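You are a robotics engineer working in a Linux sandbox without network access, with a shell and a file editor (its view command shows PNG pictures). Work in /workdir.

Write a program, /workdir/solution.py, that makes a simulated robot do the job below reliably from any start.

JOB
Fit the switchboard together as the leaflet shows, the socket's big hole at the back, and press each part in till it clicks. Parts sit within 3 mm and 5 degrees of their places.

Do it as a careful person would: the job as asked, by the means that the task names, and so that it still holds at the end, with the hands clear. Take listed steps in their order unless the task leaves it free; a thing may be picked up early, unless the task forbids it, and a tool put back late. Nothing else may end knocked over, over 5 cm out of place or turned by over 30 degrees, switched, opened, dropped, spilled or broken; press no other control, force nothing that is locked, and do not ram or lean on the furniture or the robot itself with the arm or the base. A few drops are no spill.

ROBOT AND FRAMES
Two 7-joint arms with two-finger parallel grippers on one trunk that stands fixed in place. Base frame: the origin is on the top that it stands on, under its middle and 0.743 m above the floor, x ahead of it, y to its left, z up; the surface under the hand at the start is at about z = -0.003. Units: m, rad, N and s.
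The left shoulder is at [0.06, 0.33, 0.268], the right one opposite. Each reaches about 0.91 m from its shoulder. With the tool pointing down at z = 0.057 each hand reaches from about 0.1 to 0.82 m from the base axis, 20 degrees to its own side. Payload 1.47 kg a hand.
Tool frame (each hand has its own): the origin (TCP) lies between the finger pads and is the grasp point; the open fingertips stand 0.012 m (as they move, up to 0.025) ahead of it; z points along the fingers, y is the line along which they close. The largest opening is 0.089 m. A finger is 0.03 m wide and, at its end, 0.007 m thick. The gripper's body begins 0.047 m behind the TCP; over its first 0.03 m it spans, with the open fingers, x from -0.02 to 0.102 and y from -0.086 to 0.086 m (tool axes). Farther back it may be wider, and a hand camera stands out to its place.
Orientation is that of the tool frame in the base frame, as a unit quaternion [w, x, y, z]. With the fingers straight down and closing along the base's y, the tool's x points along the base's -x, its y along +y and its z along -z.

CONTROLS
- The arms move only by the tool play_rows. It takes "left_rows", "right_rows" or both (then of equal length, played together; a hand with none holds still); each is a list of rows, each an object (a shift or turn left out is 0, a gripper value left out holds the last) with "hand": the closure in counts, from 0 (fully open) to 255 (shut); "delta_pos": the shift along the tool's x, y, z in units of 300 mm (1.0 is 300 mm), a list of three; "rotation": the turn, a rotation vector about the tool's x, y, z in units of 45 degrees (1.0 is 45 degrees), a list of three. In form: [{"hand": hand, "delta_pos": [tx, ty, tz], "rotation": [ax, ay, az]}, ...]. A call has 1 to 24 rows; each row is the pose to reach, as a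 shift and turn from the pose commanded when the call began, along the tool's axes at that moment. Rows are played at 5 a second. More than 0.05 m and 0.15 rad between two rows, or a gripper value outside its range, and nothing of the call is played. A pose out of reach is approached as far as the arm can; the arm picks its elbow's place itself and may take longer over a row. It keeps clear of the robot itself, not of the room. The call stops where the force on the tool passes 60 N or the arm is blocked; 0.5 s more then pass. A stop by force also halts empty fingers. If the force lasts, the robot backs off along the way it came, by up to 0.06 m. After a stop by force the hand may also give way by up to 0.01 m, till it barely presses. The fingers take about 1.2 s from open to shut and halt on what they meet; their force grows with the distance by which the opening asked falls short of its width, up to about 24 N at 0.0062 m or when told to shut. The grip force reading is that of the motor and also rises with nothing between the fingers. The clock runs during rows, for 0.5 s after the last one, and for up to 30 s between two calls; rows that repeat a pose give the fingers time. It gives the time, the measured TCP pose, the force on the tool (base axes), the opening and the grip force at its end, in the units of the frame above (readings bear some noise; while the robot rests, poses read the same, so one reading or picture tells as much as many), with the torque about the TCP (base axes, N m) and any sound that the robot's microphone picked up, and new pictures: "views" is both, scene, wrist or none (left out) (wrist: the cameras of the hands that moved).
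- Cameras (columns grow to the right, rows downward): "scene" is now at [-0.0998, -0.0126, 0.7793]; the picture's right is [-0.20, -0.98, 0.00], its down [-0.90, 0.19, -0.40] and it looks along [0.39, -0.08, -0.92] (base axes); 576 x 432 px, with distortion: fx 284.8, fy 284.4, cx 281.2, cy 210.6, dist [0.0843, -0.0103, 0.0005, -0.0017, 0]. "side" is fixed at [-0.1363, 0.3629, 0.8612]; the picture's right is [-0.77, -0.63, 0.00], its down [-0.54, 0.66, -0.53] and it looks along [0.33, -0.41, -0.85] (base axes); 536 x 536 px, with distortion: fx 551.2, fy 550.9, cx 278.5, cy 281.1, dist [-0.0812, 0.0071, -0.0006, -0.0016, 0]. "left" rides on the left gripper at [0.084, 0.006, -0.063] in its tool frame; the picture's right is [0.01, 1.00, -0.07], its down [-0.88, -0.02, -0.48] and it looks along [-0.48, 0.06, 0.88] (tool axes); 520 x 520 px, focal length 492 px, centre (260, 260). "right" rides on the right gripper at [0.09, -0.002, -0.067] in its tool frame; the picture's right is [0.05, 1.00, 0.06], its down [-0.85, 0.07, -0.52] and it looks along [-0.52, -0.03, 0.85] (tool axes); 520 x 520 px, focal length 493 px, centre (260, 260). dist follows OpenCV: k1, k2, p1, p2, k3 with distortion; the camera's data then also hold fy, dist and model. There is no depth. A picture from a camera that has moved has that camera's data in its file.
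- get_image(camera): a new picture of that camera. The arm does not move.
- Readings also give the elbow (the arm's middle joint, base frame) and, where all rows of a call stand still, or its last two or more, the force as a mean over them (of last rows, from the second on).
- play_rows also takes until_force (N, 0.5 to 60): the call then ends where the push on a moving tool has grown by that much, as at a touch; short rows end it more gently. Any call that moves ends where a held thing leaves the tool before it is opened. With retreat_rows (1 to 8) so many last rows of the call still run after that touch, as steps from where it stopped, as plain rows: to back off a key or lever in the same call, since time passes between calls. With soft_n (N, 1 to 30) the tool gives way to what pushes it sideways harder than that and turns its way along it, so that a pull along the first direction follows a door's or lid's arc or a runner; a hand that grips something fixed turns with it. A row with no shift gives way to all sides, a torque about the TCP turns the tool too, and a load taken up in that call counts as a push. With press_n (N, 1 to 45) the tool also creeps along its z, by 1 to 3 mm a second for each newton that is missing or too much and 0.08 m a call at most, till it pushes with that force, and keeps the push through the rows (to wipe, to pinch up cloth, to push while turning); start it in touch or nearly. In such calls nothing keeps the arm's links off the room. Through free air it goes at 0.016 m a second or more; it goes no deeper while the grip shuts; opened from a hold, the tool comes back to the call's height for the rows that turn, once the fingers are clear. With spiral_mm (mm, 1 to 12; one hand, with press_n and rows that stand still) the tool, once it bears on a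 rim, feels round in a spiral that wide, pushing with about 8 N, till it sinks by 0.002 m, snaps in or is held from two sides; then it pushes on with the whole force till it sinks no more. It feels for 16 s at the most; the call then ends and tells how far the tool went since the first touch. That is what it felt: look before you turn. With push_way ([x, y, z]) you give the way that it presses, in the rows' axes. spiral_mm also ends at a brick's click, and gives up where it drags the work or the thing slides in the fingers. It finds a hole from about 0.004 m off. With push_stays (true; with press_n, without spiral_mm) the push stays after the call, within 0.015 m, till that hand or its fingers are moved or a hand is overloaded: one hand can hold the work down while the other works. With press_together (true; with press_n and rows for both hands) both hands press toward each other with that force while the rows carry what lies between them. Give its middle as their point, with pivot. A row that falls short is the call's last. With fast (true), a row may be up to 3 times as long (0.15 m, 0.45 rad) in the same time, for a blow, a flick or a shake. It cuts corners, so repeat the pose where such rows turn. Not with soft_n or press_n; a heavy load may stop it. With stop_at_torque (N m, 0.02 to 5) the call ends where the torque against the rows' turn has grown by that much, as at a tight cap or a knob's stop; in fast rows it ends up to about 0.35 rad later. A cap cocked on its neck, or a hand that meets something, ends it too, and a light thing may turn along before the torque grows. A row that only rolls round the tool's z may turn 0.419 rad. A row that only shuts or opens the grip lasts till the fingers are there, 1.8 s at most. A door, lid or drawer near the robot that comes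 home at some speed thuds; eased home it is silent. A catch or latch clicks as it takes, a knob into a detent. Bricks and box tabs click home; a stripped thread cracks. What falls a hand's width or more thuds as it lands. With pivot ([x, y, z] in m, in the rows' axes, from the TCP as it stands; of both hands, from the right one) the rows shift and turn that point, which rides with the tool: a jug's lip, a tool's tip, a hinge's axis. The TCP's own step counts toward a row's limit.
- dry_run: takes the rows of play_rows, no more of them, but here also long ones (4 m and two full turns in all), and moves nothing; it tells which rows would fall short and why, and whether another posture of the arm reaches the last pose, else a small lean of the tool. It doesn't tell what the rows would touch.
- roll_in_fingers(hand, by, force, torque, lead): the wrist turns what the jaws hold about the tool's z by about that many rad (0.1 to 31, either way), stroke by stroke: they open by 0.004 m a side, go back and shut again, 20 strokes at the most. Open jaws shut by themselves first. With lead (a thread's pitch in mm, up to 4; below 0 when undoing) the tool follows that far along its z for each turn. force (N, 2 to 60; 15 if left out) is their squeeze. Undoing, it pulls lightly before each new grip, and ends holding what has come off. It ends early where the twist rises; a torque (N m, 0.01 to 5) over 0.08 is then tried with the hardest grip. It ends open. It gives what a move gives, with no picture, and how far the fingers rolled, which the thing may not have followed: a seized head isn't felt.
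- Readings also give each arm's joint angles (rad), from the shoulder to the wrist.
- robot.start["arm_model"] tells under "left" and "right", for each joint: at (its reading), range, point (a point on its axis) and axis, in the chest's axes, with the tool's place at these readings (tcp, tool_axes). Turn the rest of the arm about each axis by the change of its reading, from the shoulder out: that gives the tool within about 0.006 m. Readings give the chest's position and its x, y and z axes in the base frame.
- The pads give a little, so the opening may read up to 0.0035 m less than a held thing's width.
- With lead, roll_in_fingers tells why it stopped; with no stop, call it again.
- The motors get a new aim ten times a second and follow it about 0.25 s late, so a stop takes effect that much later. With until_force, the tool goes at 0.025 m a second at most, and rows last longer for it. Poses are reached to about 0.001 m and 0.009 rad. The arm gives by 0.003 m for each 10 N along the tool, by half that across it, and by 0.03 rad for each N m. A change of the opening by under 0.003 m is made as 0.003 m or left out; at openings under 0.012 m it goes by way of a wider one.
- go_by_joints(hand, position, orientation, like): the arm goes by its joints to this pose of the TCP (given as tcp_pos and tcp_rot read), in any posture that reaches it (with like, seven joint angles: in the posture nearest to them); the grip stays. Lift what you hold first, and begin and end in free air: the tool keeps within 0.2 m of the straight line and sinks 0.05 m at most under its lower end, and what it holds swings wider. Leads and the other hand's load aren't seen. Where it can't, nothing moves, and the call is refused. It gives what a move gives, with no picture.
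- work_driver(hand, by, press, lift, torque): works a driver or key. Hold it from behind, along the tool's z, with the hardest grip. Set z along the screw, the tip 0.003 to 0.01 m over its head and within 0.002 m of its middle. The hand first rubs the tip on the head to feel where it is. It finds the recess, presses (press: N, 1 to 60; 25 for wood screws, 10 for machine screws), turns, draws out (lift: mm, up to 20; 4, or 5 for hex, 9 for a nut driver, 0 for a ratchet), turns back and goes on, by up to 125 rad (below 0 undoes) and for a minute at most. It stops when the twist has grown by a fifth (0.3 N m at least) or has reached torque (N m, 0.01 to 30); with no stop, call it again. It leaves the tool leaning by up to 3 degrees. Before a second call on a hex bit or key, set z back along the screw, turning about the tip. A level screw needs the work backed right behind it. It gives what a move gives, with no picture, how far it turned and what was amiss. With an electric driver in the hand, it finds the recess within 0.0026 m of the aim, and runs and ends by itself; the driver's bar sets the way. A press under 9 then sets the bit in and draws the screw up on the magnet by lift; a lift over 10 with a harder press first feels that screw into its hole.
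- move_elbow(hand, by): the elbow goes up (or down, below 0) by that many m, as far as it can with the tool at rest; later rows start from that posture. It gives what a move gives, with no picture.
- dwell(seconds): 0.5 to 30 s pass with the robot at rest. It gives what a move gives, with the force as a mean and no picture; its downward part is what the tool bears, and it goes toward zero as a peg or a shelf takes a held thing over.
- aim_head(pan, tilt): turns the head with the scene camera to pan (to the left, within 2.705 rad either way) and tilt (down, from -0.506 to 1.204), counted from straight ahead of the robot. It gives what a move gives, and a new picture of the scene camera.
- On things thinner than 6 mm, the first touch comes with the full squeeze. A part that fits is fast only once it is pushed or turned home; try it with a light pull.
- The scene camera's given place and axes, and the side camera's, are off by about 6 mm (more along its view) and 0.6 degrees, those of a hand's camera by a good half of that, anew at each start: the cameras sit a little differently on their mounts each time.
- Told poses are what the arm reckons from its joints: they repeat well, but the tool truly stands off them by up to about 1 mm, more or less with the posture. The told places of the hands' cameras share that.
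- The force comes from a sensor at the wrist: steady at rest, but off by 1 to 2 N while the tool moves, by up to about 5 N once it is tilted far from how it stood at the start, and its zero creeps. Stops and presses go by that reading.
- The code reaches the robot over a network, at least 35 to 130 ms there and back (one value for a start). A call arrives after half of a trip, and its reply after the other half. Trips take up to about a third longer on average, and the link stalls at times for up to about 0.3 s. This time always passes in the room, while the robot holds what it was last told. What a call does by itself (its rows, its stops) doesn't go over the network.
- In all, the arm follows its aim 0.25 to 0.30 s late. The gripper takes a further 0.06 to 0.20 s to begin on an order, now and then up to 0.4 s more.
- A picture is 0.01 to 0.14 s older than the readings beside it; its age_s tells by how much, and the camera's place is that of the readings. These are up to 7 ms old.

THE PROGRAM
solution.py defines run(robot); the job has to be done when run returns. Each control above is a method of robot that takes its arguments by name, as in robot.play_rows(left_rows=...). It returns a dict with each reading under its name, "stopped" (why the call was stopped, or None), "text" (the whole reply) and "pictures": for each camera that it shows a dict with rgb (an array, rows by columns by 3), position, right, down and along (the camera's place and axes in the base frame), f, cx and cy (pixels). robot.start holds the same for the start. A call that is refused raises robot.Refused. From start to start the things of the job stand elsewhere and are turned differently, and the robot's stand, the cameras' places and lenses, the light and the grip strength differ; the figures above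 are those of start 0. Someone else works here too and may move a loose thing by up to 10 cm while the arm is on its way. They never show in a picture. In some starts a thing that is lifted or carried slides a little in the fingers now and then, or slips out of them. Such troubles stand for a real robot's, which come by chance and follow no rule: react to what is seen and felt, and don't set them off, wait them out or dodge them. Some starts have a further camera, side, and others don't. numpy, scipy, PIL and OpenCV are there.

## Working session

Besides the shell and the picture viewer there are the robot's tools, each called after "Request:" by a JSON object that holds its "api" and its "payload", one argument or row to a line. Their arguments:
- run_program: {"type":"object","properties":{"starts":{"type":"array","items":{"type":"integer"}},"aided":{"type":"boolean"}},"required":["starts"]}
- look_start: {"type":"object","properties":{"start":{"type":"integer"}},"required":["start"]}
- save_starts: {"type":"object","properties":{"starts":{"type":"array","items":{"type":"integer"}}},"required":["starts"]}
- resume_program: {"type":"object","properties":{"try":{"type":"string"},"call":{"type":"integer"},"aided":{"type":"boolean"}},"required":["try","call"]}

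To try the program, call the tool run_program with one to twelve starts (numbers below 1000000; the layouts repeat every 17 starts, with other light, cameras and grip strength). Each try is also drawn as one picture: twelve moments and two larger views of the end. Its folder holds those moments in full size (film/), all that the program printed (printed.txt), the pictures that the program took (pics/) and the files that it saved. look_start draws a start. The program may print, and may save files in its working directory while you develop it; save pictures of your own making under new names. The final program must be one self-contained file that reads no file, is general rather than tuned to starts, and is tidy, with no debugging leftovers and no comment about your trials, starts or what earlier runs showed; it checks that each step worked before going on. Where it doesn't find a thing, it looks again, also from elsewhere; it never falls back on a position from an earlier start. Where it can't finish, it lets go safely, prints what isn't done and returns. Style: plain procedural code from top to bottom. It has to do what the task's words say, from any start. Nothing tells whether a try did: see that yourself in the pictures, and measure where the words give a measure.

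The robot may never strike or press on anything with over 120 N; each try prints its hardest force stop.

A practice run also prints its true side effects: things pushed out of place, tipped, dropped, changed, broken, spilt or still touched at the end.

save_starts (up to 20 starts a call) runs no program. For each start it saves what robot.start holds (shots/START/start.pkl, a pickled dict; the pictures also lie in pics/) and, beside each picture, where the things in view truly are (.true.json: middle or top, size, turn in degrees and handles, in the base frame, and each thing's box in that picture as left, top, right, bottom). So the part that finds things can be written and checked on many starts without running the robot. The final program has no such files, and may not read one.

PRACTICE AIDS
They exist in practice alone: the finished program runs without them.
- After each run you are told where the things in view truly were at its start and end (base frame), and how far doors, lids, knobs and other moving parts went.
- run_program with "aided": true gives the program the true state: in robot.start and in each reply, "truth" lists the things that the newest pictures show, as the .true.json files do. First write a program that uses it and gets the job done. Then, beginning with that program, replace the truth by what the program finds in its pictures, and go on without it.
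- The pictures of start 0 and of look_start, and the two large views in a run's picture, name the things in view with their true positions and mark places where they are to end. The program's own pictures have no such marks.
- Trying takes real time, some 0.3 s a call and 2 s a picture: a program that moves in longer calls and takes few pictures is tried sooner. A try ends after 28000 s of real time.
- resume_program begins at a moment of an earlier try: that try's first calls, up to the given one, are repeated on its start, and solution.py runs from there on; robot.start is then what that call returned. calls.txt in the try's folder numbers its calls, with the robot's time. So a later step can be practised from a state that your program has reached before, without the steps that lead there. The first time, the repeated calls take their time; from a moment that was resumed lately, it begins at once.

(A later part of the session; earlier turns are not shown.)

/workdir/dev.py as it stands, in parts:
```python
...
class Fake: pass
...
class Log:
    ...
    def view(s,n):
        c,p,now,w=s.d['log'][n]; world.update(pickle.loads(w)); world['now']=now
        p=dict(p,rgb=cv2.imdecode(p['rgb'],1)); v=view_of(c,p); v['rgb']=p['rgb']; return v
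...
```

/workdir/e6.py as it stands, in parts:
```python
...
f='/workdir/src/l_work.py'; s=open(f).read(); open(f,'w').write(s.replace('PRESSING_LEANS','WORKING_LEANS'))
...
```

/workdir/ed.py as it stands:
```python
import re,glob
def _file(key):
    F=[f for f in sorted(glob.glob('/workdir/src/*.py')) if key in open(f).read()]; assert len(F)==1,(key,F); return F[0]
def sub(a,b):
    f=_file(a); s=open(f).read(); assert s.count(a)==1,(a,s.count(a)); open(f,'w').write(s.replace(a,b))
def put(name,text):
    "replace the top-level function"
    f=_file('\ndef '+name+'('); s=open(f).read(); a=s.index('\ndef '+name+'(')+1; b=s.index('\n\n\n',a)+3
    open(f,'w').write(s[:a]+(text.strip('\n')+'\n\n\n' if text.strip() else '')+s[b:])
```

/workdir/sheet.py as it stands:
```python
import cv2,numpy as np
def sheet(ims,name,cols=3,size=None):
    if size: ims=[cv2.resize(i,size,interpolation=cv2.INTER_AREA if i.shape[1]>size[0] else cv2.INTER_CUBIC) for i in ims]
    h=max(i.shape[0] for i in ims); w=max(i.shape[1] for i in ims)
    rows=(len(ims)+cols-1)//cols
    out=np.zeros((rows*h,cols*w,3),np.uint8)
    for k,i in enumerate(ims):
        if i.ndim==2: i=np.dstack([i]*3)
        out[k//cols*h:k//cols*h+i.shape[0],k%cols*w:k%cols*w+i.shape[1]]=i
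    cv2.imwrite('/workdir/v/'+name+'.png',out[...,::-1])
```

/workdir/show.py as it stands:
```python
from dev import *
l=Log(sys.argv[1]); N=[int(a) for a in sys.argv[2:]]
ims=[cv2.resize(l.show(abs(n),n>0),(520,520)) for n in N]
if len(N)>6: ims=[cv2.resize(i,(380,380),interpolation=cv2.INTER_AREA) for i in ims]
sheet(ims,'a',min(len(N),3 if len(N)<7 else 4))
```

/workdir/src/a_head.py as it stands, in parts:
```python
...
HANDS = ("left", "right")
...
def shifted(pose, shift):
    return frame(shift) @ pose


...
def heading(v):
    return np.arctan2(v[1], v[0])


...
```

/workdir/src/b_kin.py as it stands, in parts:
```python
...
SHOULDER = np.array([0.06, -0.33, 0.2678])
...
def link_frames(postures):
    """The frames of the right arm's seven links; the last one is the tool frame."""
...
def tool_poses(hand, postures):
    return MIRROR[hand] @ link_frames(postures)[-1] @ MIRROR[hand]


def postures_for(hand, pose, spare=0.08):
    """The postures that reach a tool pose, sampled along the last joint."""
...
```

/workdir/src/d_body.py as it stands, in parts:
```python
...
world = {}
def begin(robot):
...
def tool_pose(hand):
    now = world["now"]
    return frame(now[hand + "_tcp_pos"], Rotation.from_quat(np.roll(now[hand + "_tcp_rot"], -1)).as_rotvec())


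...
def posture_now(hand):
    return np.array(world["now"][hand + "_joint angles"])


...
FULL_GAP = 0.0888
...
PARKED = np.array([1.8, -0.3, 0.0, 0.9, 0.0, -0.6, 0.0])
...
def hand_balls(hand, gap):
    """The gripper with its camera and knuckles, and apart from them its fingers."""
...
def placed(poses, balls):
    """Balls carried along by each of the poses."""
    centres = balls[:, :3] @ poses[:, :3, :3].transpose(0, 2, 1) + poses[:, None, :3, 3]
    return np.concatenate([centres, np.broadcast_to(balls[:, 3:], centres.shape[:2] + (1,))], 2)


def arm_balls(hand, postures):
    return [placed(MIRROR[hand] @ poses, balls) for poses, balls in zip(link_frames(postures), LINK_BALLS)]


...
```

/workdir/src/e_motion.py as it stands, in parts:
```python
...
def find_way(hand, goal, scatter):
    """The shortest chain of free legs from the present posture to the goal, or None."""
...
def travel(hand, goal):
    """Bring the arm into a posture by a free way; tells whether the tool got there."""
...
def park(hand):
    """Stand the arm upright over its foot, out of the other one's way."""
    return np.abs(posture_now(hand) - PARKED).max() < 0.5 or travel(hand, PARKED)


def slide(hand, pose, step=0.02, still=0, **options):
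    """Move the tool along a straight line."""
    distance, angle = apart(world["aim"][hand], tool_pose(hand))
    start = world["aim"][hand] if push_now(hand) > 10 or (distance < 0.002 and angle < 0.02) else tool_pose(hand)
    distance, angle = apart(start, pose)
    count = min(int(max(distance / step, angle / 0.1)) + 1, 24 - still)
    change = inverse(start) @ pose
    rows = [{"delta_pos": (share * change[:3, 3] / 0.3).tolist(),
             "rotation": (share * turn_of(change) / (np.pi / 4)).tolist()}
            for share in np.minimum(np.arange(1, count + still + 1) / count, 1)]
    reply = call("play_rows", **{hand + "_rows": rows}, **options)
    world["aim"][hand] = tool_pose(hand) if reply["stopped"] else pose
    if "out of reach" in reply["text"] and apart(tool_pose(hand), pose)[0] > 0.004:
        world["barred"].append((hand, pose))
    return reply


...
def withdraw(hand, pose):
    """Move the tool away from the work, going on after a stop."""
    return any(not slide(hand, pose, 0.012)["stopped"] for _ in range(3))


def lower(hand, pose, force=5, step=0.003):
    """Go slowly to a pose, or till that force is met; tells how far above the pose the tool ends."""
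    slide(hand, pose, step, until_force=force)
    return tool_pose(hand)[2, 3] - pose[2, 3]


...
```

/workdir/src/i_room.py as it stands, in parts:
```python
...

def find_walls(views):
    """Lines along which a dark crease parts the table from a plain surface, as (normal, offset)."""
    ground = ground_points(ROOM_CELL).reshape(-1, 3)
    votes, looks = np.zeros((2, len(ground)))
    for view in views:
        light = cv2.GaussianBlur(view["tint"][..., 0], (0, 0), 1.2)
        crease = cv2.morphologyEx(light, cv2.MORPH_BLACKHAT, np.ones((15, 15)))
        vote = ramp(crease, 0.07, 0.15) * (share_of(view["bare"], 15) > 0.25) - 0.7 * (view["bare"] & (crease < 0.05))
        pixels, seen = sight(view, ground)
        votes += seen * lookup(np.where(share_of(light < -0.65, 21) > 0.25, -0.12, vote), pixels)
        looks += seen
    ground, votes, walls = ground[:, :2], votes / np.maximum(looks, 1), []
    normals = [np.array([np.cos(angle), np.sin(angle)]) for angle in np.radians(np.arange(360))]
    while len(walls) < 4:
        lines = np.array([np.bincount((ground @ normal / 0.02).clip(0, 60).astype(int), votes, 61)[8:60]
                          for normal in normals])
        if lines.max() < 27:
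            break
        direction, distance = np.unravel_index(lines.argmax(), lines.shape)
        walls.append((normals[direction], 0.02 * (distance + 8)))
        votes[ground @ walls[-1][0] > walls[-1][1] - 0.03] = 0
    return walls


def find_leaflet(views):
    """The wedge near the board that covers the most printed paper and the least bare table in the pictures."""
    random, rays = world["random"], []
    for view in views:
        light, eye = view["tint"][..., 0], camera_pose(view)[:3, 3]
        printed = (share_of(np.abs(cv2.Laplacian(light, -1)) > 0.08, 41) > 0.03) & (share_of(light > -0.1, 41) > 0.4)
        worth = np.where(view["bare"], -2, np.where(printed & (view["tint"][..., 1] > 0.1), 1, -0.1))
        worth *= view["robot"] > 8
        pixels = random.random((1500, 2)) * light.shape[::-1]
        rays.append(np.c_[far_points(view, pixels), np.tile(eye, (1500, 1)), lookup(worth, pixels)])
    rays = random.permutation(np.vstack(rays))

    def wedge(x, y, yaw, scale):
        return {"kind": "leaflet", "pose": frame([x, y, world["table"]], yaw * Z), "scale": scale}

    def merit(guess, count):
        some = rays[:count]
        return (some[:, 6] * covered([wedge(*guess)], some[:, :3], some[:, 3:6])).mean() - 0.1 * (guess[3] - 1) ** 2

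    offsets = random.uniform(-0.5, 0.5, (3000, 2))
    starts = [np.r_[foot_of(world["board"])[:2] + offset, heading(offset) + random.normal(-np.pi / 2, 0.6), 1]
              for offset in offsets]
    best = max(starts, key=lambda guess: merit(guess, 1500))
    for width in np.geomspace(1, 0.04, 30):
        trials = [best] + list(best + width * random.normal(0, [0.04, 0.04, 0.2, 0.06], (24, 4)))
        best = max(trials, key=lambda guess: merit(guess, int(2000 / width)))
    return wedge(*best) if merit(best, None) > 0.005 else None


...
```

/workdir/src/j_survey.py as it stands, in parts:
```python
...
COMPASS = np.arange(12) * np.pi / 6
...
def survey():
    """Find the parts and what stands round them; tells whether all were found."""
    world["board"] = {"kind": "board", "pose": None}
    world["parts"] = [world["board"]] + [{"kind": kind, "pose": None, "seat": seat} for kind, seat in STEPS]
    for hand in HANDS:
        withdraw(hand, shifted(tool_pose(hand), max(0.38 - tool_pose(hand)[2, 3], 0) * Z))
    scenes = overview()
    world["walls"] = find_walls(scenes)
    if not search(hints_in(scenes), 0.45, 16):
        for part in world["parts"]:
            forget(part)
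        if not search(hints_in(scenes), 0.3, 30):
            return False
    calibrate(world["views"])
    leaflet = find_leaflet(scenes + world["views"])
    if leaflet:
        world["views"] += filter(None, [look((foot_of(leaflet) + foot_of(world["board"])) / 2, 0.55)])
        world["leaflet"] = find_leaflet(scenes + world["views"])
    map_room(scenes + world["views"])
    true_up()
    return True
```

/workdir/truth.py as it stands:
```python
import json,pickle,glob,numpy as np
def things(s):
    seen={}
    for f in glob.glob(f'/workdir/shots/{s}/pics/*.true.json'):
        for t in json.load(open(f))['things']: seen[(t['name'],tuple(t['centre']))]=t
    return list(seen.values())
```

```bash
cd /workdir && export OMP_NUM_THREADS=1 && cat > t53.py <<'E'
from dev import *
import os
rows={}
for run in sorted(glob.glob('runs/03[0-4]_start*')):
    s=int(run.split('start')[1])
    try: d=pickle.load(open(run+'/log.pkl','rb'))
    except Exception as e: continue
    w=pickle.loads(d['log'][-1][3])
    rows.setdefault(s%17,[]).append('%d:'%s+','.join('%d/%.2f'%(np.degrees(heading(n)),o) for n,o in w['walls']))
for k in sorted(rows): print(k,' | '.join(rows[k]))
print(sorted(os.listdir('shots'),key=int))
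for s in sorted(os.listdir('shots'),key=int):
    st=pickle.load(open(f'shots/{s}/start.pkl','rb'))
    print(s,*[np.round(st[h+'_tcp_pos'],2) for h in HANDS],*[np.round(st[h+'_joint angles'],1) for h in HANDS])
E
python t53.py; cat src/b_kin.py | head -30
```

```text
0 68:0/0.64,-91/0.76 | 85:0/0.62,-91/0.74 | 102:0/0.64,-91/0.76
1 52:-5/0.76,-96/0.86 | 52:-5/0.76,-96/0.86 | 69:-5/0.74,-96/0.84 | 86:-5/0.74,-96/0.84 | 103:-5/0.74,-96/0.84
2 53:3/0.68,-87/0.78 | 53:3/0.68,-87/0.78 | 70:3/0.66,-86/0.78 | 87:3/0.66,-87/0.76 | 104:3/0.66,-87/0.76
3 54:3/0.64,-87/0.72 | 71:2/0.64,-89/0.74 | 88:3/0.66,-87/0.74 | 105:2/0.66,-87/0.76
4 55:-1/0.78,-91/0.88 | 72:-3/0.76,-94/0.86 | 89:-1/0.78,-91/0.88 | 106:-1/0.76,-91/0.86
5 56:1/0.68,-89/0.68 | 73:3/0.68,-89/0.66 | 90:1/0.68,-89/0.70 | 107:2/0.70,-87/0.70
6 57:4/0.68,-86/0.80 | 74:4/0.68,-86/0.80 | 91:5/0.66,-86/0.78 | 108:5/0.68,-86/0.80
7 58:0/0.64,-90/0.70 | 75:-1/0.62,-91/0.68 | 92:0/0.64,-91/0.70
8 59:-1/0.62,-91/0.66 | 76:-1/0.60,-90/0.64 | 93:0/0.60,-91/0.64
9 60:3/0.78,-91/0.98 | 77:3/0.78,-96/0.98 | 94:3/0.78,-91/0.98
10 61:7/0.68 | 78:6/0.70,-85/0.80 | 95:6/0.68
11 62:-5/0.72,-96/0.74 | 62:-5/0.72,-96/0.74 | 79:-5/0.72,-96/0.74 | 96:-4/0.72,-96/0.74
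12 63:-5/0.62,-96/0.66 | 80:-5/0.62,-95/0.66 | 97:-5/0.64,-95/0.68
13 64:142/0.50 | 81:141/0.48 | 98:141/0.48,73/1.18
14 65:-1/0.64,-90/0.64 | 82:0/0.64,-91/0.62 | 99:-1/0.64,-91/0.64
15 66:5/0.76,-89/0.74 | 83:4/0.76,-85/0.78 | 100:4/0.76,-87/0.76
16 67:2/0.62,-87/0.58 | 84:3/0.64,-87/0.58 | 101:3/0.62,-89/0.56
['0', '1', '2', '3', '4', '5', '6', '7', '8', '9', '10', '11', '12', '13', '14', '15', '16', '17', '18', '19', '20', '21', '22', '23', '24', '25', '26', '27', '28', '29', '30', '31', '32', '33', '34', '35', '36', '37', '38', '39']
0 [0.38 0.11 0.31] [ 0.43 -0.17  0.28] [ 0.9 -0.3 -0.2  2.1 -0.1  1.3 -2.5] [ 1.2 -0.3 -0.7  2.1 -0.2  1.3 -2.6]
1 [0.46 0.03 0.32] [ 0.41 -0.43  0.28] [ 0.4  0.1  0.2  1.7 -0.   1.4 -2.5] [-1.  -0.5  0.6  2.3  0.3  1.3  2.6]
2 [0.46 0.02 0.3 ] [ 0.35 -0.3   0.32] [ 0.5  0.1  0.2  1.7 -0.   1.3 -2.5] [ 1.  -0.8 -0.6  2.3 -0.4  1.6 -2.5]
3 [0.4  0.32 0.3 ] [ 0.39 -0.06  0.31] [ 0.6 -0.5 -0.5  2.3 -0.2  1.4 -2.9] [ 0.6 -0.2  0.1  2.   0.   1.3 -2.5]
4 [ 0.46 -0.02  0.29] [ 0.4  -0.5   0.26] [ 0.5  0.2  0.2  1.6 -0.   1.3 -2.4] [-1.2 -0.4  0.6  2.3  0.2  1.2  2.5]
5 [0.46 0.08 0.27] [ 0.37 -0.27  0.31] [ 0.4 -0.   0.1  2.   0.   1.2 -2.6] [ 1.1 -0.7 -0.6  2.3 -0.4  1.5 -2.5]
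6 [0.46 0.05 0.26] [ 0.34 -0.31  0.35] [ 0.4  0.   0.2  1.9 -0.   1.2 -2.5] [ 1.2 -1.  -0.6  2.2 -0.5  1.7 -2.4]
7 [0.44 0.37 0.25] [ 0.38 -0.08  0.3 ] [-1.  -0.5  0.8  2.3  0.4  1.2  2.7] [ 0.7 -0.2 -0.1  2.1 -0.   1.3 -2.5]
8 [0.39 0.25 0.34] [ 0.53 -0.1   0.27] [ 0.8 -0.5 -0.4  2.2 -0.2  1.5 -2.7] [ 0.1  0.2  0.4  1.7 -0.1  1.2 -2.6]
9 [ 0.46 -0.02  0.3 ] [ 0.19 -0.71  0.31] [ 0.5  0.2  0.2  1.6 -0.   1.3 -2.4] [-1.2 -0.3 -0.   2.1 -0.   1.3  1.9]
10 [0.56 0.03 0.25] [ 0.42 -0.48  0.24] [ 0.1  0.5  0.6  1.5 -0.2  1.3 -2.4] [-1.2 -0.4  0.7  2.3  0.2  1.2  2.5]
11 [0.38 0.08 0.3 ] [ 0.41 -0.22  0.29] [ 0.8 -0.2 -0.1  2.1 -0.   1.3 -2.5] [ 1.1 -0.5 -0.7  2.2 -0.3  1.3 -2.5]
12 [0.53 0.4  0.27] [ 0.44 -0.14  0.28] [-1.8 -0.3  1.5  1.9  0.3  1.3  2.8] [ 1.2 -0.2 -0.6  2.1 -0.1  1.2 -2.6]
13 [0.19 0.71 0.35] [0.39 0.05 0.33] [-1.3 -0.3  0.   2.   0.   1.4  1.9] [ 0.8  0.1  0.1  1.7 -0.   1.4 -2.3]
14 [0.44 0.15 0.26] [ 0.43 -0.23  0.33] [ 0.8 -0.2 -0.3  2.1 -0.1  1.2 -2.6] [ 1.5 -0.7 -0.9  2.  -0.5  1.6 -2.4]
15 [0.46 0.18 0.28] [ 0.4  -0.23  0.28] [ 1.3 -0.3 -0.9  2.1 -0.2  1.3 -2.6] [ 1.1 -0.6 -0.7  2.3 -0.3  1.3 -2.5]
16 [0.45 0.45 0.29] [0.39 0.06 0.3 ] [-1.3 -0.4  0.8  2.1  0.3  1.3  2.6] [ 0.8  0.1  0.1  1.7 -0.   1.3 -2.3]
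17 [0.43 0.18 0.29] [ 0.44 -0.15  0.29] [ 1.3 -0.4 -0.8  2.1 -0.3  1.3 -2.5] [ 1.2 -0.3 -0.6  2.1 -0.2  1.3 -2.6]
18 [0.46 0.   0.34] [ 0.41 -0.45  0.34] [ 0.5  0.1  0.2  1.5 -0.   1.5 -2.4] [-1.  -0.4  0.5  2.1  0.2  1.5  2.6]
19 [ 0.51 -0.03  0.28] [ 0.41 -0.49  0.26] [ 0.5  0.3  0.3  1.5 -0.1  1.4 -2.4] [-1.1 -0.4  0.6  2.3  0.2  1.2  2.5]
20 [0.42 0.33 0.3 ] [ 0.46 -0.02  0.24] [ 1.  -0.6 -0.8  2.2 -0.4  1.4 -2.7] [ 0.4  0.1  0.2  1.8 -0.   1.2 -2.5]
21 [ 0.39 -0.04  0.34] [ 0.35 -0.41  0.33] [ 0.8  0.1  0.1  1.6 -0.   1.4 -2.3] [-0.9 -0.7  0.5  2.3  0.3  1.5  2.6]
22 [0.53 0.09 0.35] [ 0.41 -0.36  0.3 ] [ 0.1  0.2  0.4  1.5 -0.1  1.5 -2.6] [ 1.3 -0.9 -0.9  2.2 -0.7  1.6 -2.6]
23 [0.39 0.07 0.34] [ 0.38 -0.26  0.29] [ 0.6 -0.2  0.   2.   0.   1.4 -2.5] [ 1.1 -0.7 -0.7  2.3 -0.4  1.4 -2.5]
24 [0.46 0.39 0.26] [ 0.46 -0.08  0.27] [-1.2 -0.4  0.9  2.2  0.3  1.2  2.7] [ 0.5 -0.   0.1  2.   0.   1.2 -2.6]
25 [0.41 0.21 0.32] [ 0.45 -0.11  0.26] [ 1.6 -0.7 -0.9  2.1 -0.6  1.6 -2.3] [ 0.5 -0.1 -0.   2.  -0.   1.2 -2.6]
26 [ 0.46 -0.03  0.24] [ 0.19 -0.71  0.34] [ 0.5  0.2  0.2  1.7 -0.1  1.2 -2.4] [-1.2 -0.3 -0.   2.  -0.   1.4  1.9]
27 [0.56 0.02 0.26] [ 0.44 -0.48  0.28] [ 0.2  0.4  0.5  1.4 -0.2  1.3 -2.5] [-1.3 -0.3  0.8  2.1  0.2  1.3  2.6]
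28 [0.38 0.11 0.3 ] [ 0.4  -0.23  0.31] [ 1.  -0.3 -0.3  2.2 -0.1  1.3 -2.4] [ 1.1 -0.6 -0.6  2.2 -0.3  1.4 -2.5]
29 [0.52 0.41 0.28] [ 0.39 -0.07  0.28] [-1.7 -0.2  1.4  1.9  0.3  1.3  2.8] [ 0.7 -0.2  0.   2.1  0.   1.2 -2.5]
30 [0.37 0.53 0.31] [0.46 0.04 0.25] [-0.8 -0.4  0.2  2.2  0.1  1.3  2.5] [ 0.6  0.3  0.1  1.7 -0.   1.2 -2.4]
31 [0.45 0.12 0.27] [ 0.41 -0.21  0.25] [ 0.7 -0.1 -0.2  2.1 -0.   1.2 -2.6] [ 1.5 -0.7 -1.   2.3 -0.6  1.3 -2.3]
32 [0.42 0.2  0.29] [ 0.43 -0.16  0.25] [ 1.2 -0.5 -0.7  2.2 -0.3  1.3 -2.5] [ 1.2 -0.3 -0.7  2.2 -0.2  1.2 -2.6]
33 [0.36 0.44 0.33] [0.46 0.02 0.24] [-0.9 -0.6  0.4  2.2  0.2  1.5  2.5] [ 0.6  0.2  0.2  1.7 -0.   1.2 -2.4]
34 [0.37 0.13 0.35] [ 0.44 -0.15  0.25] [ 0.8 -0.4 -0.2  2.1 -0.1  1.5 -2.5] [ 1.2 -0.2 -0.7  2.2 -0.2  1.2 -2.6]
35 [0.46 0.04 0.22] [ 0.37 -0.38  0.31] [ 0.4  0.1  0.3  1.9 -0.   1.1 -2.5] [-0.9 -0.7  0.6  2.3  0.3  1.5  2.6]
36 [0.46 0.04 0.35] [ 0.4  -0.44  0.26] [ 0.5  0.1  0.2  1.6 -0.   1.5 -2.5] [-1.  -0.5  0.6  2.3  0.3  1.2  2.6]
37 [0.35 0.31 0.35] [ 0.46 -0.06  0.26] [ 0.9 -0.8 -0.5  2.2 -0.3  1.6 -2.6] [ 0.5  0.   0.1  1.9 -0.   1.2 -2.5]
38 [ 0.39 -0.05  0.29] [ 0.4  -0.5   0.31] [ 0.8  0.1  0.1  1.8 -0.   1.3 -2.3] [-1.1 -0.4  0.5  2.1  0.2  1.3  2.5]
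39 [0.39 0.06 0.34] [ 0.42 -0.29  0.32] [ 0.7 -0.2 -0.   1.9 -0.   1.4 -2.4] [ 1.4 -0.8 -0.9  2.1 -0.6  1.6 -2.4]
# ---------------------------------------------------------------- the arms' kinematics
# All is reckoned for the right arm; the left one is its mirror image at the same joint readings.

SHOULDER = np.array([0.06, -0.33, 0.2678])
JOINT_LOW = np.array([-3.054, -2.024, -3.054, -0.052, -3.054, -1.658, -3.054])
JOINT_HIGH = np.array([3.054, 2.059, 3.054, 3.159, 3.054, 3.106, 3.054])
LINKS = np.array([SHOULDER, [0, 0, 0], [0, 0, 0.293], [0.0525, 0, 0],
                  [-0.0775, 0, 0.3425], [0, 0, 0], [-0.076, 0, 0.097]])
TOOL = frame(0.1498 * Z, np.pi * Z)
MIRROR = {"right": np.eye(4), "left": np.diag([1.0, -1, 1, 1])}


def joint_turns(joint, angles):
    """Joints 0, 2, 4 and 6 turn about z, the others about y."""
    a, b = (2, 0) if joint % 2 else (0, 1)
    out = np.tile(np.eye(4), (len(angles), 1, 1))
    out[:, a, a] = out[:, b, b] = np.cos(angles)
    out[:, b, a] = np.sin(angles)
    out[:, a, b] = -out[:, b, a]
    return out


def link_frames(postures):
    """The frames of the right arm's seven links; the last one is the tool frame."""
    frames, pose = [], np.eye(4)
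    for joint, angles in enumerate(np.atleast_2d(postures).T):
        pose = pose @ frame(LINKS[joint]) @ joint_turns(joint, angles)
        frames.append(pose)
    frames[-1] = pose @ TOOL
    return frames
```

Request:
{"api": "save_starts", "payload": {
  "starts": [105,122,139,156,173,110,127,144,116,133,150,119,136,114,131,115,132,118,135,109]
}}

```text
shots/105: start.pkl, pics/000_scene.true.json, pics/000_right.true.json, pics/000_left.true.json, pics/000_side.true.json
shots/122: start.pkl, pics/000_scene.true.json, pics/000_right.true.json, pics/000_left.true.json, pics/000_side.true.json
shots/139: start.pkl, pics/000_scene.true.json, pics/000_right.true.json, pics/000_left.true.json, pics/000_side.true.json
shots/156: start.pkl, pics/000_scene.true.json, pics/000_right.true.json, pics/000_left.true.json, pics/000_side.true.json
shots/173: start.pkl, pics/000_scene.true.json, pics/000_right.true.json, pics/000_left.true.json, pics/000_side.true.json
shots/110: start.pkl, pics/000_scene.true.json, pics/000_right.true.json, pics/000_left.true.json, pics/000_side.true.json
shots/127: start.pkl, pics/000_scene.true.json, pics/000_right.true.json, pics/000_left.true.json, pics/000_side.true.json
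shots/144: start.pkl, pics/000_scene.true.json, pics/000_right.true.json, pics/000_left.true.json, pics/000_side.true.json
shots/116: start.pkl, pics/000_scene.true.json, pics/000_right.true.json, pics/000_left.true.json, pics/000_side.true.json
shots/133: start.pkl, pics/000_scene.true.json, pics/000_right.true.json, pics/000_left.true.json, pics/000_side.true.json
shots/150: start.pkl, pics/000_scene.true.json, pics/000_right.true.json, pics/000_left.true.json, pics/000_side.true.json
shots/119: start.pkl, pics/000_scene.true.json, pics/000_right.true.json, pics/000_left.true.json, pics/000_side.true.json
shots/136: start.pkl, pics/000_scene.true.json, pics/000_right.true.json, pics/000_left.true.json, pics/000_side.true.json
shots/114: start.pkl, pics/000_scene.true.json, pics/000_right.true.json, pics/000_left.true.json, pics/000_side.true.json
shots/131: start.pkl, pics/000_scene.true.json, pics/000_right.true.json, pics/000_left.true.json, pics/000_side.true.json
shots/115: start.pkl, pics/000_scene.true.json, pics/000_right.true.json, pics/000_left.true.json, pics/000_side.true.json
shots/132: start.pkl, pics/000_scene.true.json, pics/000_right.true.json, pics/000_left.true.json, pics/000_side.true.json
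shots/118: start.pkl, pics/000_scene.true.json, pics/000_right.true.json, pics/000_left.true.json, pics/000_side.true.json
shots/135: start.pkl, pics/000_scene.true.json, pics/000_right.true.json, pics/000_left.true.json, pics/000_side.true.json
shots/109: start.pkl, pics/000_scene.true.json, pics/000_right.true.json, pics/000_left.true.json, pics/000_side.true.json
```

```bash
cd /workdir && export OMP_NUM_THREADS=1 && cat > t54.py <<'E'
from dev import *
import os
W={}
for run in sorted(glob.glob('runs/03[2-4]_start*')):
    s=int(run.split('start')[1]); W[s%17]=pickle.loads(pickle.load(open(run+'/log.pkl','rb'))['log'][-1][3])['walls']
pickle.dump(W,open('walls.pkl','wb'))
E
python t54.py; cat > t55.py <<'E'
from dev import *
import os
W=pickle.load(open('walls.pkl','rb'))
def body(hand,Q):
    return np.hstack(arm_balls(hand,Q)+[placed(tool_poses(hand,Q),b) for b in hand_balls(hand,FULL_GAP)])
def hull(margin):
    B=np.vstack([body(h,np.array([posture_now(h),PARKED])).reshape(-1,4) for h in HANDS])
    N=[np.array([np.cos(a),np.sin(a)]) for a in COMPASS]
    return [(n,(B[:,:2]@n+B[:,3]).max()+margin) for n in N]
def sim(s,margin):
    r=Fake(); r.start=pickle.load(open(f'shots/{s}/start.pkl','rb')); begin(r)
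    for h in HANDS:
        P=shifted(tool_pose(h),max(0.38-tool_pose(h)[2,3],0)*Z); O=postures_for(h,P); world['now'][h+'_joint angles']=O[np.abs(O-posture_now(h)).sum(1).argmin()]
    if margin is not None: world['walls']=hull(margin)
    out=[]
    for h in HANDS:
        for sc in (0,25,60):
            way=find_way(h,PARKED,sc)
            if way is not None: break
        if way is None: out.append('NONE'); continue
        Q=np.vstack([np.linspace(a,b,30) for a,b in zip(way,way[1:])]); B=body(h,Q)
        g=min((o-B[...,:2]@n-B[...,3]).min() for n,o in W[s%17]); out.append('%d/%d%s'%(g*100,len(way)-1,'*'*(sc>0)))
        world['now'][h+'_joint angles']=PARKED
    return ' '.join(out)
if __name__=='__main__':
  for s in sorted(map(int,os.listdir('shots')),key=lambda s:s%17):
    print(s%17,s,*['| '+sim(s,m) for m in (None,0.02)],end=' ;; ')
E
time python t55.py
```

```text
0 17 | 14/2 13/1 | 14/4 13/1 ;; 0 119 | 17/2 20/1 | 21/2* 20/2* ;; 0 136 | 20/2* 21/1 | NONE 21/3* ;; 0 0 | 20/2 14/1 | 19/3* 14/1 ;; 0 34 | 20/2 13/1 | 20/3* 13/1 ;; 1 35 | 21/1 19/1 | 21/1 22/2* ;; 1 18 | 21/1 12/1 | 21/1 20/3* ;; 1 1 | 21/1 14/1 | 21/1 21/3* ;; 2 2 | 13/2 16/1 | 13/2* 16/1 ;; 2 19 | 8/1 7/1 | 8/1 15/4* ;; 2 36 | 13/1 9/1 | 13/1 16/3* ;; 3 3 | 15/2 21/2 | 17/4* NONE ;; 3 156 | 10/1 6/2 | NONE 6/1 ;; 3 105 | -4/2 13/2 | NONE 13/3* ;; 3 173 | 21/2* 13/2 | 20/2* NONE ;; 3 139 | 11/2 13/2 | 12/4* 13/2* ;; 3 122 | 10/2 13/2 | NONE 13/1 ;; 3 20 | 13/2 13/2 | 15/2* NONE ;; 3 37 | 22/2 13/2 | 22/3 13/3* ;; 4 21 | 30/2 23/1 | 30/2* 32/2* ;; 4 4 | 23/1 15/1 | 23/1 25/4* ;; 4 38 | 30/2 15/1 | 30/2* NONE ;; 5 39 | 24/1 9/1 | 24/1 9/1 ;; 5 5 | 17/2 12/1 | 17/2 12/1 ;; 5 22 | 10/1 6/1 | 10/1 6/1 ;; 6 23 | 22/2 22/1 | 22/2* 22/3* ;; 6 6 | 15/1 17/1 | 15/1 17/1 ;; 7 109 | 12/2 12/2 | 12/2 11/3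 ;; 7 24 | 5/2 11/2 | NONE 11/1 ;; 7 7 | 6/1 19/2 | NONE 18/2* ;; 8 8 | 13/2 0/2 | 14/2 0/2* ;; 8 25 | 11/2 8/1 | 11/2* 8/1 ;; 8 144 | 14/2 8/2 | 15/2 8/3 ;; 8 110 | 12/1 10/1 | 12/1 10/1 ;; 8 127 | 12/2 3/2 | 12/2* 3/2* ;; 9 26 | 25/1 18/1 | 25/1 NONE ;; 9 9 | 25/1 18/1 | 25/1 NONE ;; 10 27 | 5/1 9/1 | 5/1 8/3* ;; 10 10 | 5/1 10/1 | 5/1 8/3* ;; 11 11 | 27/2 22/1 | 27/2* 22/1 ;; 11 28 | 28/2 21/1 | 28/2* 21/3 ;; 12 131 | 15/1 11/1 | 15/1 11/1 ;; 12 29 | 2/2 18/2 | 9/2* NONE ;; 12 12 | 1/1 12/1 | 8/2* 12/1 ;; 12 114 | 19/2 18/2 | 19/3* NONE ;; 13 132 | 18/1 50/2 | NONE 45/1 ;; 13 13 | 8/1 48/2 | NONE 43/1 ;; 13 30 | 18/1 50/2 | 18/5* NONE ;; 13 115 | 18/1 49/2 | 18/5* 47/2* ;; 14 14 | 14/2 8/1 | 14/2 8/1 ;; 14 150 | 20/1 4/1 | 20/1 4/1 ;; 14 116 | 20/2 10/1 | 20/2* 10/2 ;; 14 133 | 21/2 11/1 | 20/3 11/1 ;; 14 31 | 13/2 8/1 | 13/3 8/1 ;; 15 15 | 22/1 21/1 | 22/1 21/1 ;; 15 32 | 26/2 27/1 | 26/2 27/1 ;; 16 33 | 6/2 9/2 | NONE 9/1 ;; 16 118 | 9/2 9/2 | NONE 9/2* ;; 16 16 | 0/2* 9/2 | NONE 11/2* ;; 16 135 | 2/1 9/2 | 14/5* NONE ;; 
real	0m17.706s
user	0m17.070s
sys	0m0.293s
```

```bash
cd /workdir && export OMP_NUM_THREADS=1 && cat > t56.py <<'E'
from t55 import *
def sim2(s,stops):
    r=Fake(); r.start=pickle.load(open(f'shots/{s}/start.pkl','rb')); begin(r)
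    for h in HANDS:
        P=shifted(tool_pose(h),max(0.38-tool_pose(h)[2,3],0)*Z); O=postures_for(h,P); world['now'][h+'_joint angles']=O[np.abs(O-posture_now(h)).sum(1).argmin()]
    H=hull(0); out=[]
    for h in HANDS:
        b=heading(link_frames(posture_now(h))[4][0,:3,3]-SHOULDER); Q=[]; legs=''
        for goal in [np.array([b,l,0,be,0,w,posture_now(h)[6]]) for l,be,w in stops]+[PARKED]:
            for sc in (0,25,60):
                way=find_way(h,goal,sc)
                if way is not None: break
            if way is None: legs+='N'; continue
            legs+=str(len(way)-1); Q+=[np.linspace(a,b,30) for a,b in zip(way,way[1:])]
            world['now'][h+'_joint angles']=goal
        B=body(h,np.vstack(Q))
        g,e,g0=(min((o-X_[...,:2]@n-X_[...,3]).min() for n,o in w) for w,X_ in ((W[s%17],B),(H,B),(W[s%17],B[:1])))
        out.append((s,h[0],round(g*100),round(g0*100),round(e*100),legs))
    return out
from collections import Counter
for stops in ([(-0.35,1.1,1.5),(-0.3,0.9,-0.6)],[(-0.4,1.1,1.6)],[(-0.3,0.9,1.7)],[(-0.4,1.2,1.9),(-0.3,0.8,0)]):
    R=[o for s in sorted(map(int,os.listdir('shots'))) for o in sim2(s,stops)]
    print(stops,Counter(r[5] for r in R)); print('  ',sorted(R,key=lambda r:r[2])[:6]); print('  ',sorted(R,key=lambda r:r[4])[:6])
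E
time python t56.py
```

```text
[(-0.35, 1.1, 1.5), (-0.3, 0.9, -0.6)] Counter({'111': 120})
   [(8, 'r', 1, 1, -3, '111'), (105, 'l', 1, 7, -9, '111'), (150, 'r', 3, 4, -7, '111'), (127, 'r', 4, 4, -3, '111'), (10, 'l', 5, 5, -3, '111'), (22, 'r', 6, 6, -4, '111')]
   [(105, 'l', 1, 7, -9, '111'), (6, 'r', 17, 17, -8, '111'), (2, 'r', 16, 16, -7, '111'), (37, 'l', 18, 24, -7, '111'), (150, 'r', 3, 4, -7, '111'), (5, 'r', 12, 12, -5, '111')]
[(-0.4, 1.1, 1.6)] Counter({'11': 120})
   [(8, 'r', 1, 1, -4, '11'), (105, 'l', 2, 7, -9, '11'), (150, 'r', 3, 4, -8, '11'), (127, 'r', 4, 4, -4, '11'), (10, 'l', 5, 5, -4, '11'), (22, 'r', 6, 6, -5, '11')]
   [(105, 'l', 2, 7, -9, '11'), (150, 'r', 3, 4, -8, '11'), (22, 'r', 6, 6, -5, '11'), (1, 'l', 22, 22, -4, '11'), (2, 'l', 13, 13, -4, '11'), (3, 'r', 21, 21, -4, '11')]
[(-0.3, 0.9, 1.7)] Counter({'11': 120})
   [(8, 'r', 1, 1, -3, '11'), (105, 'l', 1, 7, -9, '11'), (150, 'r', 3, 4, -7, '11'), (127, 'r', 4, 4, -3, '11'), (10, 'l', 5, 5, -3, '11'), (22, 'r', 6, 6, -4, '11')]
   [(105, 'l', 1, 7, -9, '11'), (150, 'r', 3, 4, -7, '11'), (22, 'r', 6, 6, -4, '11'), (1, 'l', 22, 22, -3, '11'), (2, 'l', 13, 13, -3, '11'), (2, 'r', 16, 16, -3, '11')]
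[(-0.4, 1.2, 1.9), (-0.3, 0.8, 0)] Counter({'111': 119, '211': 1})
   [(8, 'r', 1, 1, -3, '111'), (150, 'r', 3, 4, -7, '111'), (105, 'l', 4, 7, -8, '211'), (127, 'r', 4, 4, -3, '111'), (10, 'l', 5, 5, -3, '111'), (22, 'r', 6, 6, -4, '111')]
   [(105, 'l', 4, 7, -8, '211'), (150, 'r', 3, 4, -7, '111'), (6, 'r', 17, 17, -6, '111'), (37, 'l', 20, 24, -6, '111'), (2, 'r', 16, 16, -5, '111'), (13, 'r', 60, 61, -4, '111')]
real	0m18.220s
user	0m17.793s
sys	0m0.123s
```

```bash
cd /workdir && export OMP_NUM_THREADS=1 && python - <<'E'
import re
s=open('t56.py').read()
s=s.replace("[np.array([b,l,0,be,0,w,posture_now(h)[6]]) for l,be,w in stops]","[posture_now(h)*[1,l,1,0,0,0,1]+[0,0,0,be,0,w,0] for l,be,w in stops]")
s=re.sub(r"for stops in \(.*\):","print(pickle.load(open('shots/105/start.pkl','rb'))['left_joint angles'],pickle.load(open('shots/105/start.pkl','rb'))['left_tcp_pos'])\nfor stops in ([(0.3,0.7,1.7),(0.3,0.7,-0.6)],[(0.3,0.7,1.7)],[(0,0.6,1.7)],[(0.5,0.8,1.7)],[(0.5,0.8,2.0)]):",s)
open('t57.py','w').write(s)
E
python t57.py
```

```text
[1.192, 1.072, -1.95, 1.874, 0.976, 1.74, 2.316] [0.5181, 0.3744, 0.2787]
[(0.3, 0.7, 1.7), (0.3, 0.7, -0.6)] Counter({'111': 120})
   [(8, 'r', 1, 1, 0, '111'), (127, 'r', 4, 4, 0, '111'), (150, 'r', 4, 4, 0, '111'), (10, 'l', 5, 5, 0, '111'), (22, 'r', 6, 6, -2, '111'), (27, 'l', 6, 6, 0, '111')]
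   [(105, 'l', 7, 7, -15, '111'), (21, 'r', 31, 34, -6, '111'), (33, 'l', 15, 17, -5, '111'), (35, 'r', 25, 28, -5, '111'), (118, 'l', 13, 16, -5, '111'), (122, 'l', 17, 19, -5, '111')]
[(0.3, 0.7, 1.7)] Counter({'11': 120})
   [(8, 'r', 1, 1, 0, '11'), (127, 'r', 4, 4, 0, '11'), (150, 'r', 4, 4, 0, '11'), (10, 'l', 5, 5, 0, '11'), (22, 'r', 6, 6, -2, '11'), (27, 'l', 6, 6, 0, '11')]
   [(105, 'l', 6, 7, -15, '11'), (9, 'r', 16, 18, -8, '11'), (13, 'l', 7, 8, -8, '11'), (26, 'r', 16, 18, -8, '11'), (21, 'r', 31, 34, -6, '11'), (33, 'l', 15, 17, -5, '11')]
[(0, 0.6, 1.7)] Counter({'11': 120})
   [(8, 'r', 1, 1, 0, '11'), (127, 'r', 4, 4, 0, '11'), (150, 'r', 4, 4, 0, '11'), (10, 'l', 5, 5, -1, '11'), (22, 'r', 6, 6, -2, '11'), (27, 'l', 6, 6, 0, '11')]
   [(105, 'l', 7, 7, -27, '11'), (21, 'r', 24, 34, -12, '11'), (35, 'r', 19, 28, -12, '11'), (118, 'l', 9, 16, -12, '11'), (7, 'l', 11, 14, -9, '11'), (9, 'r', 16, 18, -9, '11')]
[(0.5, 0.8, 1.7)] Counter({'11': 120})
   [(8, 'r', 1, 1, 0, '11'), (105, 'l', 1, 7, -9, '11'), (127, 'r', 4, 4, 0, '11'), (150, 'r', 4, 4, 0, '11'), (10, 'l', 5, 5, 0, '11'), (22, 'r', 6, 6, -2, '11')]
   [(105, 'l', 1, 7, -9, '11'), (9, 'r', 17, 18, -8, '11'), (13, 'l', 8, 8, -8, '11'), (26, 'r', 17, 18, -8, '11'), (21, 'r', 32, 34, -4, '11'), (1, 'r', 21, 23, -3, '11')]
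[(0.5, 0.8, 2.0)] Counter({'11': 120})
   [(8, 'r', 1, 1, 0, '11'), (105, 'l', 1, 7, -7, '11'), (127, 'r', 4, 4, 0, '11'), (150, 'r', 4, 4, 0, '11'), (10, 'l', 5, 5, 0, '11'), (22, 'r', 6, 6, -2, '11')]
   [(9, 'r', 18, 18, -8, '11'), (13, 'l', 8, 8, -8, '11'), (26, 'r', 18, 18, -8, '11'), (105, 'l', 1, 7, -7, '11'), (6, 'r', 17, 17, -3, '11'), (2, 'r', 16, 16, -2, '11')]
```

```bash
cd /workdir && export OMP_NUM_THREADS=1 && python - <<'E'
import re
s=open('t57.py').read()
s=s.replace("[posture_now(h)*[1,l,1,0,0,0,1]+[0,0,0,be,0,w,0] for l,be,w in stops]","mk(h,stops)")
s=s.replace("def sim2","""def mk(h,stops):
    S=np.array([posture_now(h)*[1,l,1,0,0,0,1]+[0,0,0,be,0,w,0] for l,be,w in stops])
    a,b=(heading(link_frames(q)[-1][0,:3,3]-SHOULDER) for q in (posture_now(h),S[0]))
    S[:,0]+=a-b
    return list(S)
def sim2""")
s=re.sub(r"for stops in \(.*\):","for stops in ([(0.3,0.7,1.7),(0.3,0.7,-0.6)],[(0.3,0.7,1.7)],[(0,0.5,1.7),(0,0.5,-0.5)],[(0.15,0.6,1.7),(0.15,0.6,-0.6)]):",s)
open('t58.py','w').write(s)
E
python t58.py
```

```text
[1.192, 1.072, -1.95, 1.874, 0.976, 1.74, 2.316] [0.5181, 0.3744, 0.2787]
[(0.3, 0.7, 1.7), (0.3, 0.7, -0.6)] Counter({'111': 120})
   [(8, 'r', 1, 1, 0, '111'), (127, 'r', 4, 4, 0, '111'), (150, 'r', 4, 4, -2, '111'), (10, 'l', 5, 5, 0, '111'), (22, 'r', 6, 6, -4, '111'), (27, 'l', 6, 6, 0, '111')]
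   [(2, 'r', 16, 16, -5, '111'), (5, 'r', 12, 12, -5, '111'), (6, 'r', 17, 17, -5, '111'), (21, 'r', 30, 34, -5, '111'), (33, 'l', 14, 17, -5, '111'), (37, 'l', 20, 24, -5, '111')]
[(0.3, 0.7, 1.7)] Counter({'11': 120})
   [(8, 'r', 1, 1, 0, '11'), (127, 'r', 4, 4, 0, '11'), (150, 'r', 4, 4, -2, '11'), (10, 'l', 5, 5, 0, '11'), (22, 'r', 6, 6, -4, '11'), (27, 'l', 6, 6, 0, '11')]
   [(9, 'r', 16, 18, -8, '11'), (13, 'l', 7, 8, -8, '11'), (26, 'r', 16, 18, -8, '11'), (2, 'r', 16, 16, -5, '11'), (5, 'r', 12, 12, -5, '11'), (6, 'r', 17, 17, -5, '11')]
[(0, 0.5, 1.7), (0, 0.5, -0.5)] Counter({'111': 120})
   [(8, 'r', 1, 1, 0, '111'), (127, 'r', 4, 4, 0, '111'), (150, 'r', 4, 4, -3, '111'), (10, 'l', 5, 5, -1, '111'), (16, 'l', 6, 9, -3, '111'), (22, 'r', 6, 6, -5, '111')]
   [(6, 'r', 17, 17, -8, '111'), (21, 'r', 27, 34, -8, '111'), (2, 'r', 16, 16, -7, '111'), (33, 'l', 11, 17, -7, '111'), (35, 'r', 21, 28, -7, '111'), (37, 'l', 16, 24, -7, '111')]
[(0.15, 0.6, 1.7), (0.15, 0.6, -0.6)] Counter({'111': 120})
   [(8, 'r', 1, 1, 0, '111'), (127, 'r', 4, 4, 0, '111'), (150, 'r', 4, 4, -2, '111'), (10, 'l', 5, 5, 0, '111'), (22, 'r', 6, 6, -4, '111'), (27, 'l', 6, 6, 0, '111')]
   [(21, 'r', 29, 34, -7, '111'), (2, 'r', 16, 16, -6, '111'), (6, 'r', 17, 17, -6, '111'), (33, 'l', 13, 17, -6, '111'), (37, 'l', 18, 24, -6, '111'), (3, 'l', 15, 18, -5, '111')]
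```

```bash
cd /workdir && export OMP_NUM_THREADS=1 && cat > e2.py <<'E'
from ed import *
sub('''def slide(hand, pose, step=0.02''','''def slide(hand, pose, step=0.02''')
sub('''def lower(hand, pose, force=5''','''def stand_up(hand):
    """Park the arm from where it starts without reaching any farther out, since the walls aren't known yet."""
    withdraw(hand, shifted(tool_pose(hand), max(0.38 - tool_pose(hand)[2, 3], 0) * Z))
    start = posture_now(hand)
    stops = start * [1, 0.3, 1, 0, 0, 0, 1] + [[0, 0, 0, 0.7, 0, wrist, 0] for wrist in (1.7, -0.6)]
    before, after = (heading(pose[:3, 3] - SHOULDER) for pose in link_frames([start, stops[0]])[-1])
    stops[:, 0] += before - after
    for stop in stops:
        travel(hand, stop)
    park(hand)


def lower(hand, pose, force=5''')
sub('''        withdraw(hand, shifted(tool_pose(hand), max(0.38 - tool_pose(hand)[2, 3], 0) * Z))
    scenes''','''        stand_up(hand)
    scenes''')
E
python e2.py; cat > t59.py <<'E'
from dev import *
import os,inspect
src=open('src/i_room.py').read(); a=src.index('def find_walls'); b=src.index('def find_leaflet')
exec(src[a:b].replace('lines.max() < 27','lines.max() < 10').replace('walls.append((normals[direction], 0.02 * (distance + 8)))','walls.append((normals[direction], 0.02 * (distance + 8),lines.max()))'))
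rows={}
for run in sorted(glob.glob('runs/03[1-4]_start*')):
    s=int(run.split('start')[1]); l=Log(os.path.basename(run)); V=[l.view(n) for n in range(3)]
    rows.setdefault(s%17,[]).append('%d: '%s+' '.join('%d/%.2f(%d)'%(np.degrees(heading(n)),o,m) for n,o,m in find_walls(V)))
for k in sorted(rows): print(k,' | '.join(rows[k]))
E
python t59.py; python show.py 033_start95 0 1 2
```

```text
0 68: 0/0.64(219) -91/0.76(43) 39/0.90(18) | 85: 0/0.62(145) -91/0.74(33) | 102: 0/0.64(296) -91/0.76(31) 66/1.10(12)
1 52: -5/0.76(188) -96/0.86(101) 28/0.94(12) | 69: -5/0.74(185) -96/0.84(111) 23/0.90(10) | 86: -5/0.74(167) -96/0.84(62) 24/0.88(16) | 103: -5/0.74(156) -96/0.84(82) 46/1.02(15)
2 53: 3/0.68(171) -87/0.78(42) 64/1.08(15) | 70: 3/0.66(149) -86/0.78(50) | 87: 3/0.66(172) -87/0.76(37) | 104: 3/0.66(158) -87/0.76(49)
3 71: 2/0.64(153) -89/0.74(78) 72/1.12(10) | 88: 3/0.66(173) -87/0.74(82) 86/1.14(15) | 105: 2/0.66(106) -87/0.76(82) 79/1.14(19)
4 72: -3/0.76(195) -94/0.86(54) 35/0.96(18) 35/0.90(11) | 89: -1/0.78(196) -91/0.88(71) 25/0.92(13) | 106: -1/0.76(167) -91/0.86(50) 22/0.88(10)
5 73: 3/0.68(130) -89/0.66(81) 53/0.96(11) | 90: 1/0.68(121) -89/0.70(76) 49/0.96(21) | 107: 2/0.70(211) -87/0.70(69) 53/1.00(12)
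6 74: 4/0.68(158) -86/0.80(57) | 91: 5/0.66(139) -86/0.78(56) | 108: 5/0.68(173) -86/0.80(73) 38/0.88(12)
7 75: -1/0.62(182) -91/0.68(80) | 92: 0/0.64(146) -91/0.70(60) 52/0.98(11)
8 76: -1/0.60(156) -90/0.64(80) 81/1.14(14) 55/0.96(13) | 93: 0/0.60(132) -91/0.64(68)
9 77: 3/0.78(162) -96/0.98(38) 33/0.86(20) | 94: 3/0.78(115) -91/0.98(30) 34/0.86(11) 177/0.16(10)
10 78: 6/0.70(142) -85/0.80(34) 40/0.90(10) | 95: 6/0.68(191) -82/0.80(15) 37/0.86(10)
11 62: -5/0.72(187) -96/0.74(68) | 79: -5/0.72(178) -96/0.74(69) | 96: -4/0.72(180) -96/0.74(80) 82/0.74(11)
12 80: -5/0.62(176) -95/0.66(71) | 97: -5/0.64(178) -95/0.68(77)
13 64: 142/0.50(178) -127/1.04(25) 22/1.18(13) 145/0.22(12) | 81: 141/0.48(183) 69/1.18(24) | 98: 141/0.48(185) 73/1.18(33)
14 65: -1/0.64(141) -90/0.64(56) | 82: 0/0.64(139) -91/0.62(72) | 99: -1/0.64(131) -91/0.64(78)
15 66: 5/0.76(107) -89/0.74(30) | 83: 4/0.76(157) -85/0.78(40) | 100: 4/0.76(198) -87/0.76(31)
16 67: 2/0.62(182) -87/0.58(76) | 84: 3/0.64(149) -87/0.58(95) 42/0.78(20) | 101: 3/0.62(131) -89/0.56(88) 42/0.78(11)
```

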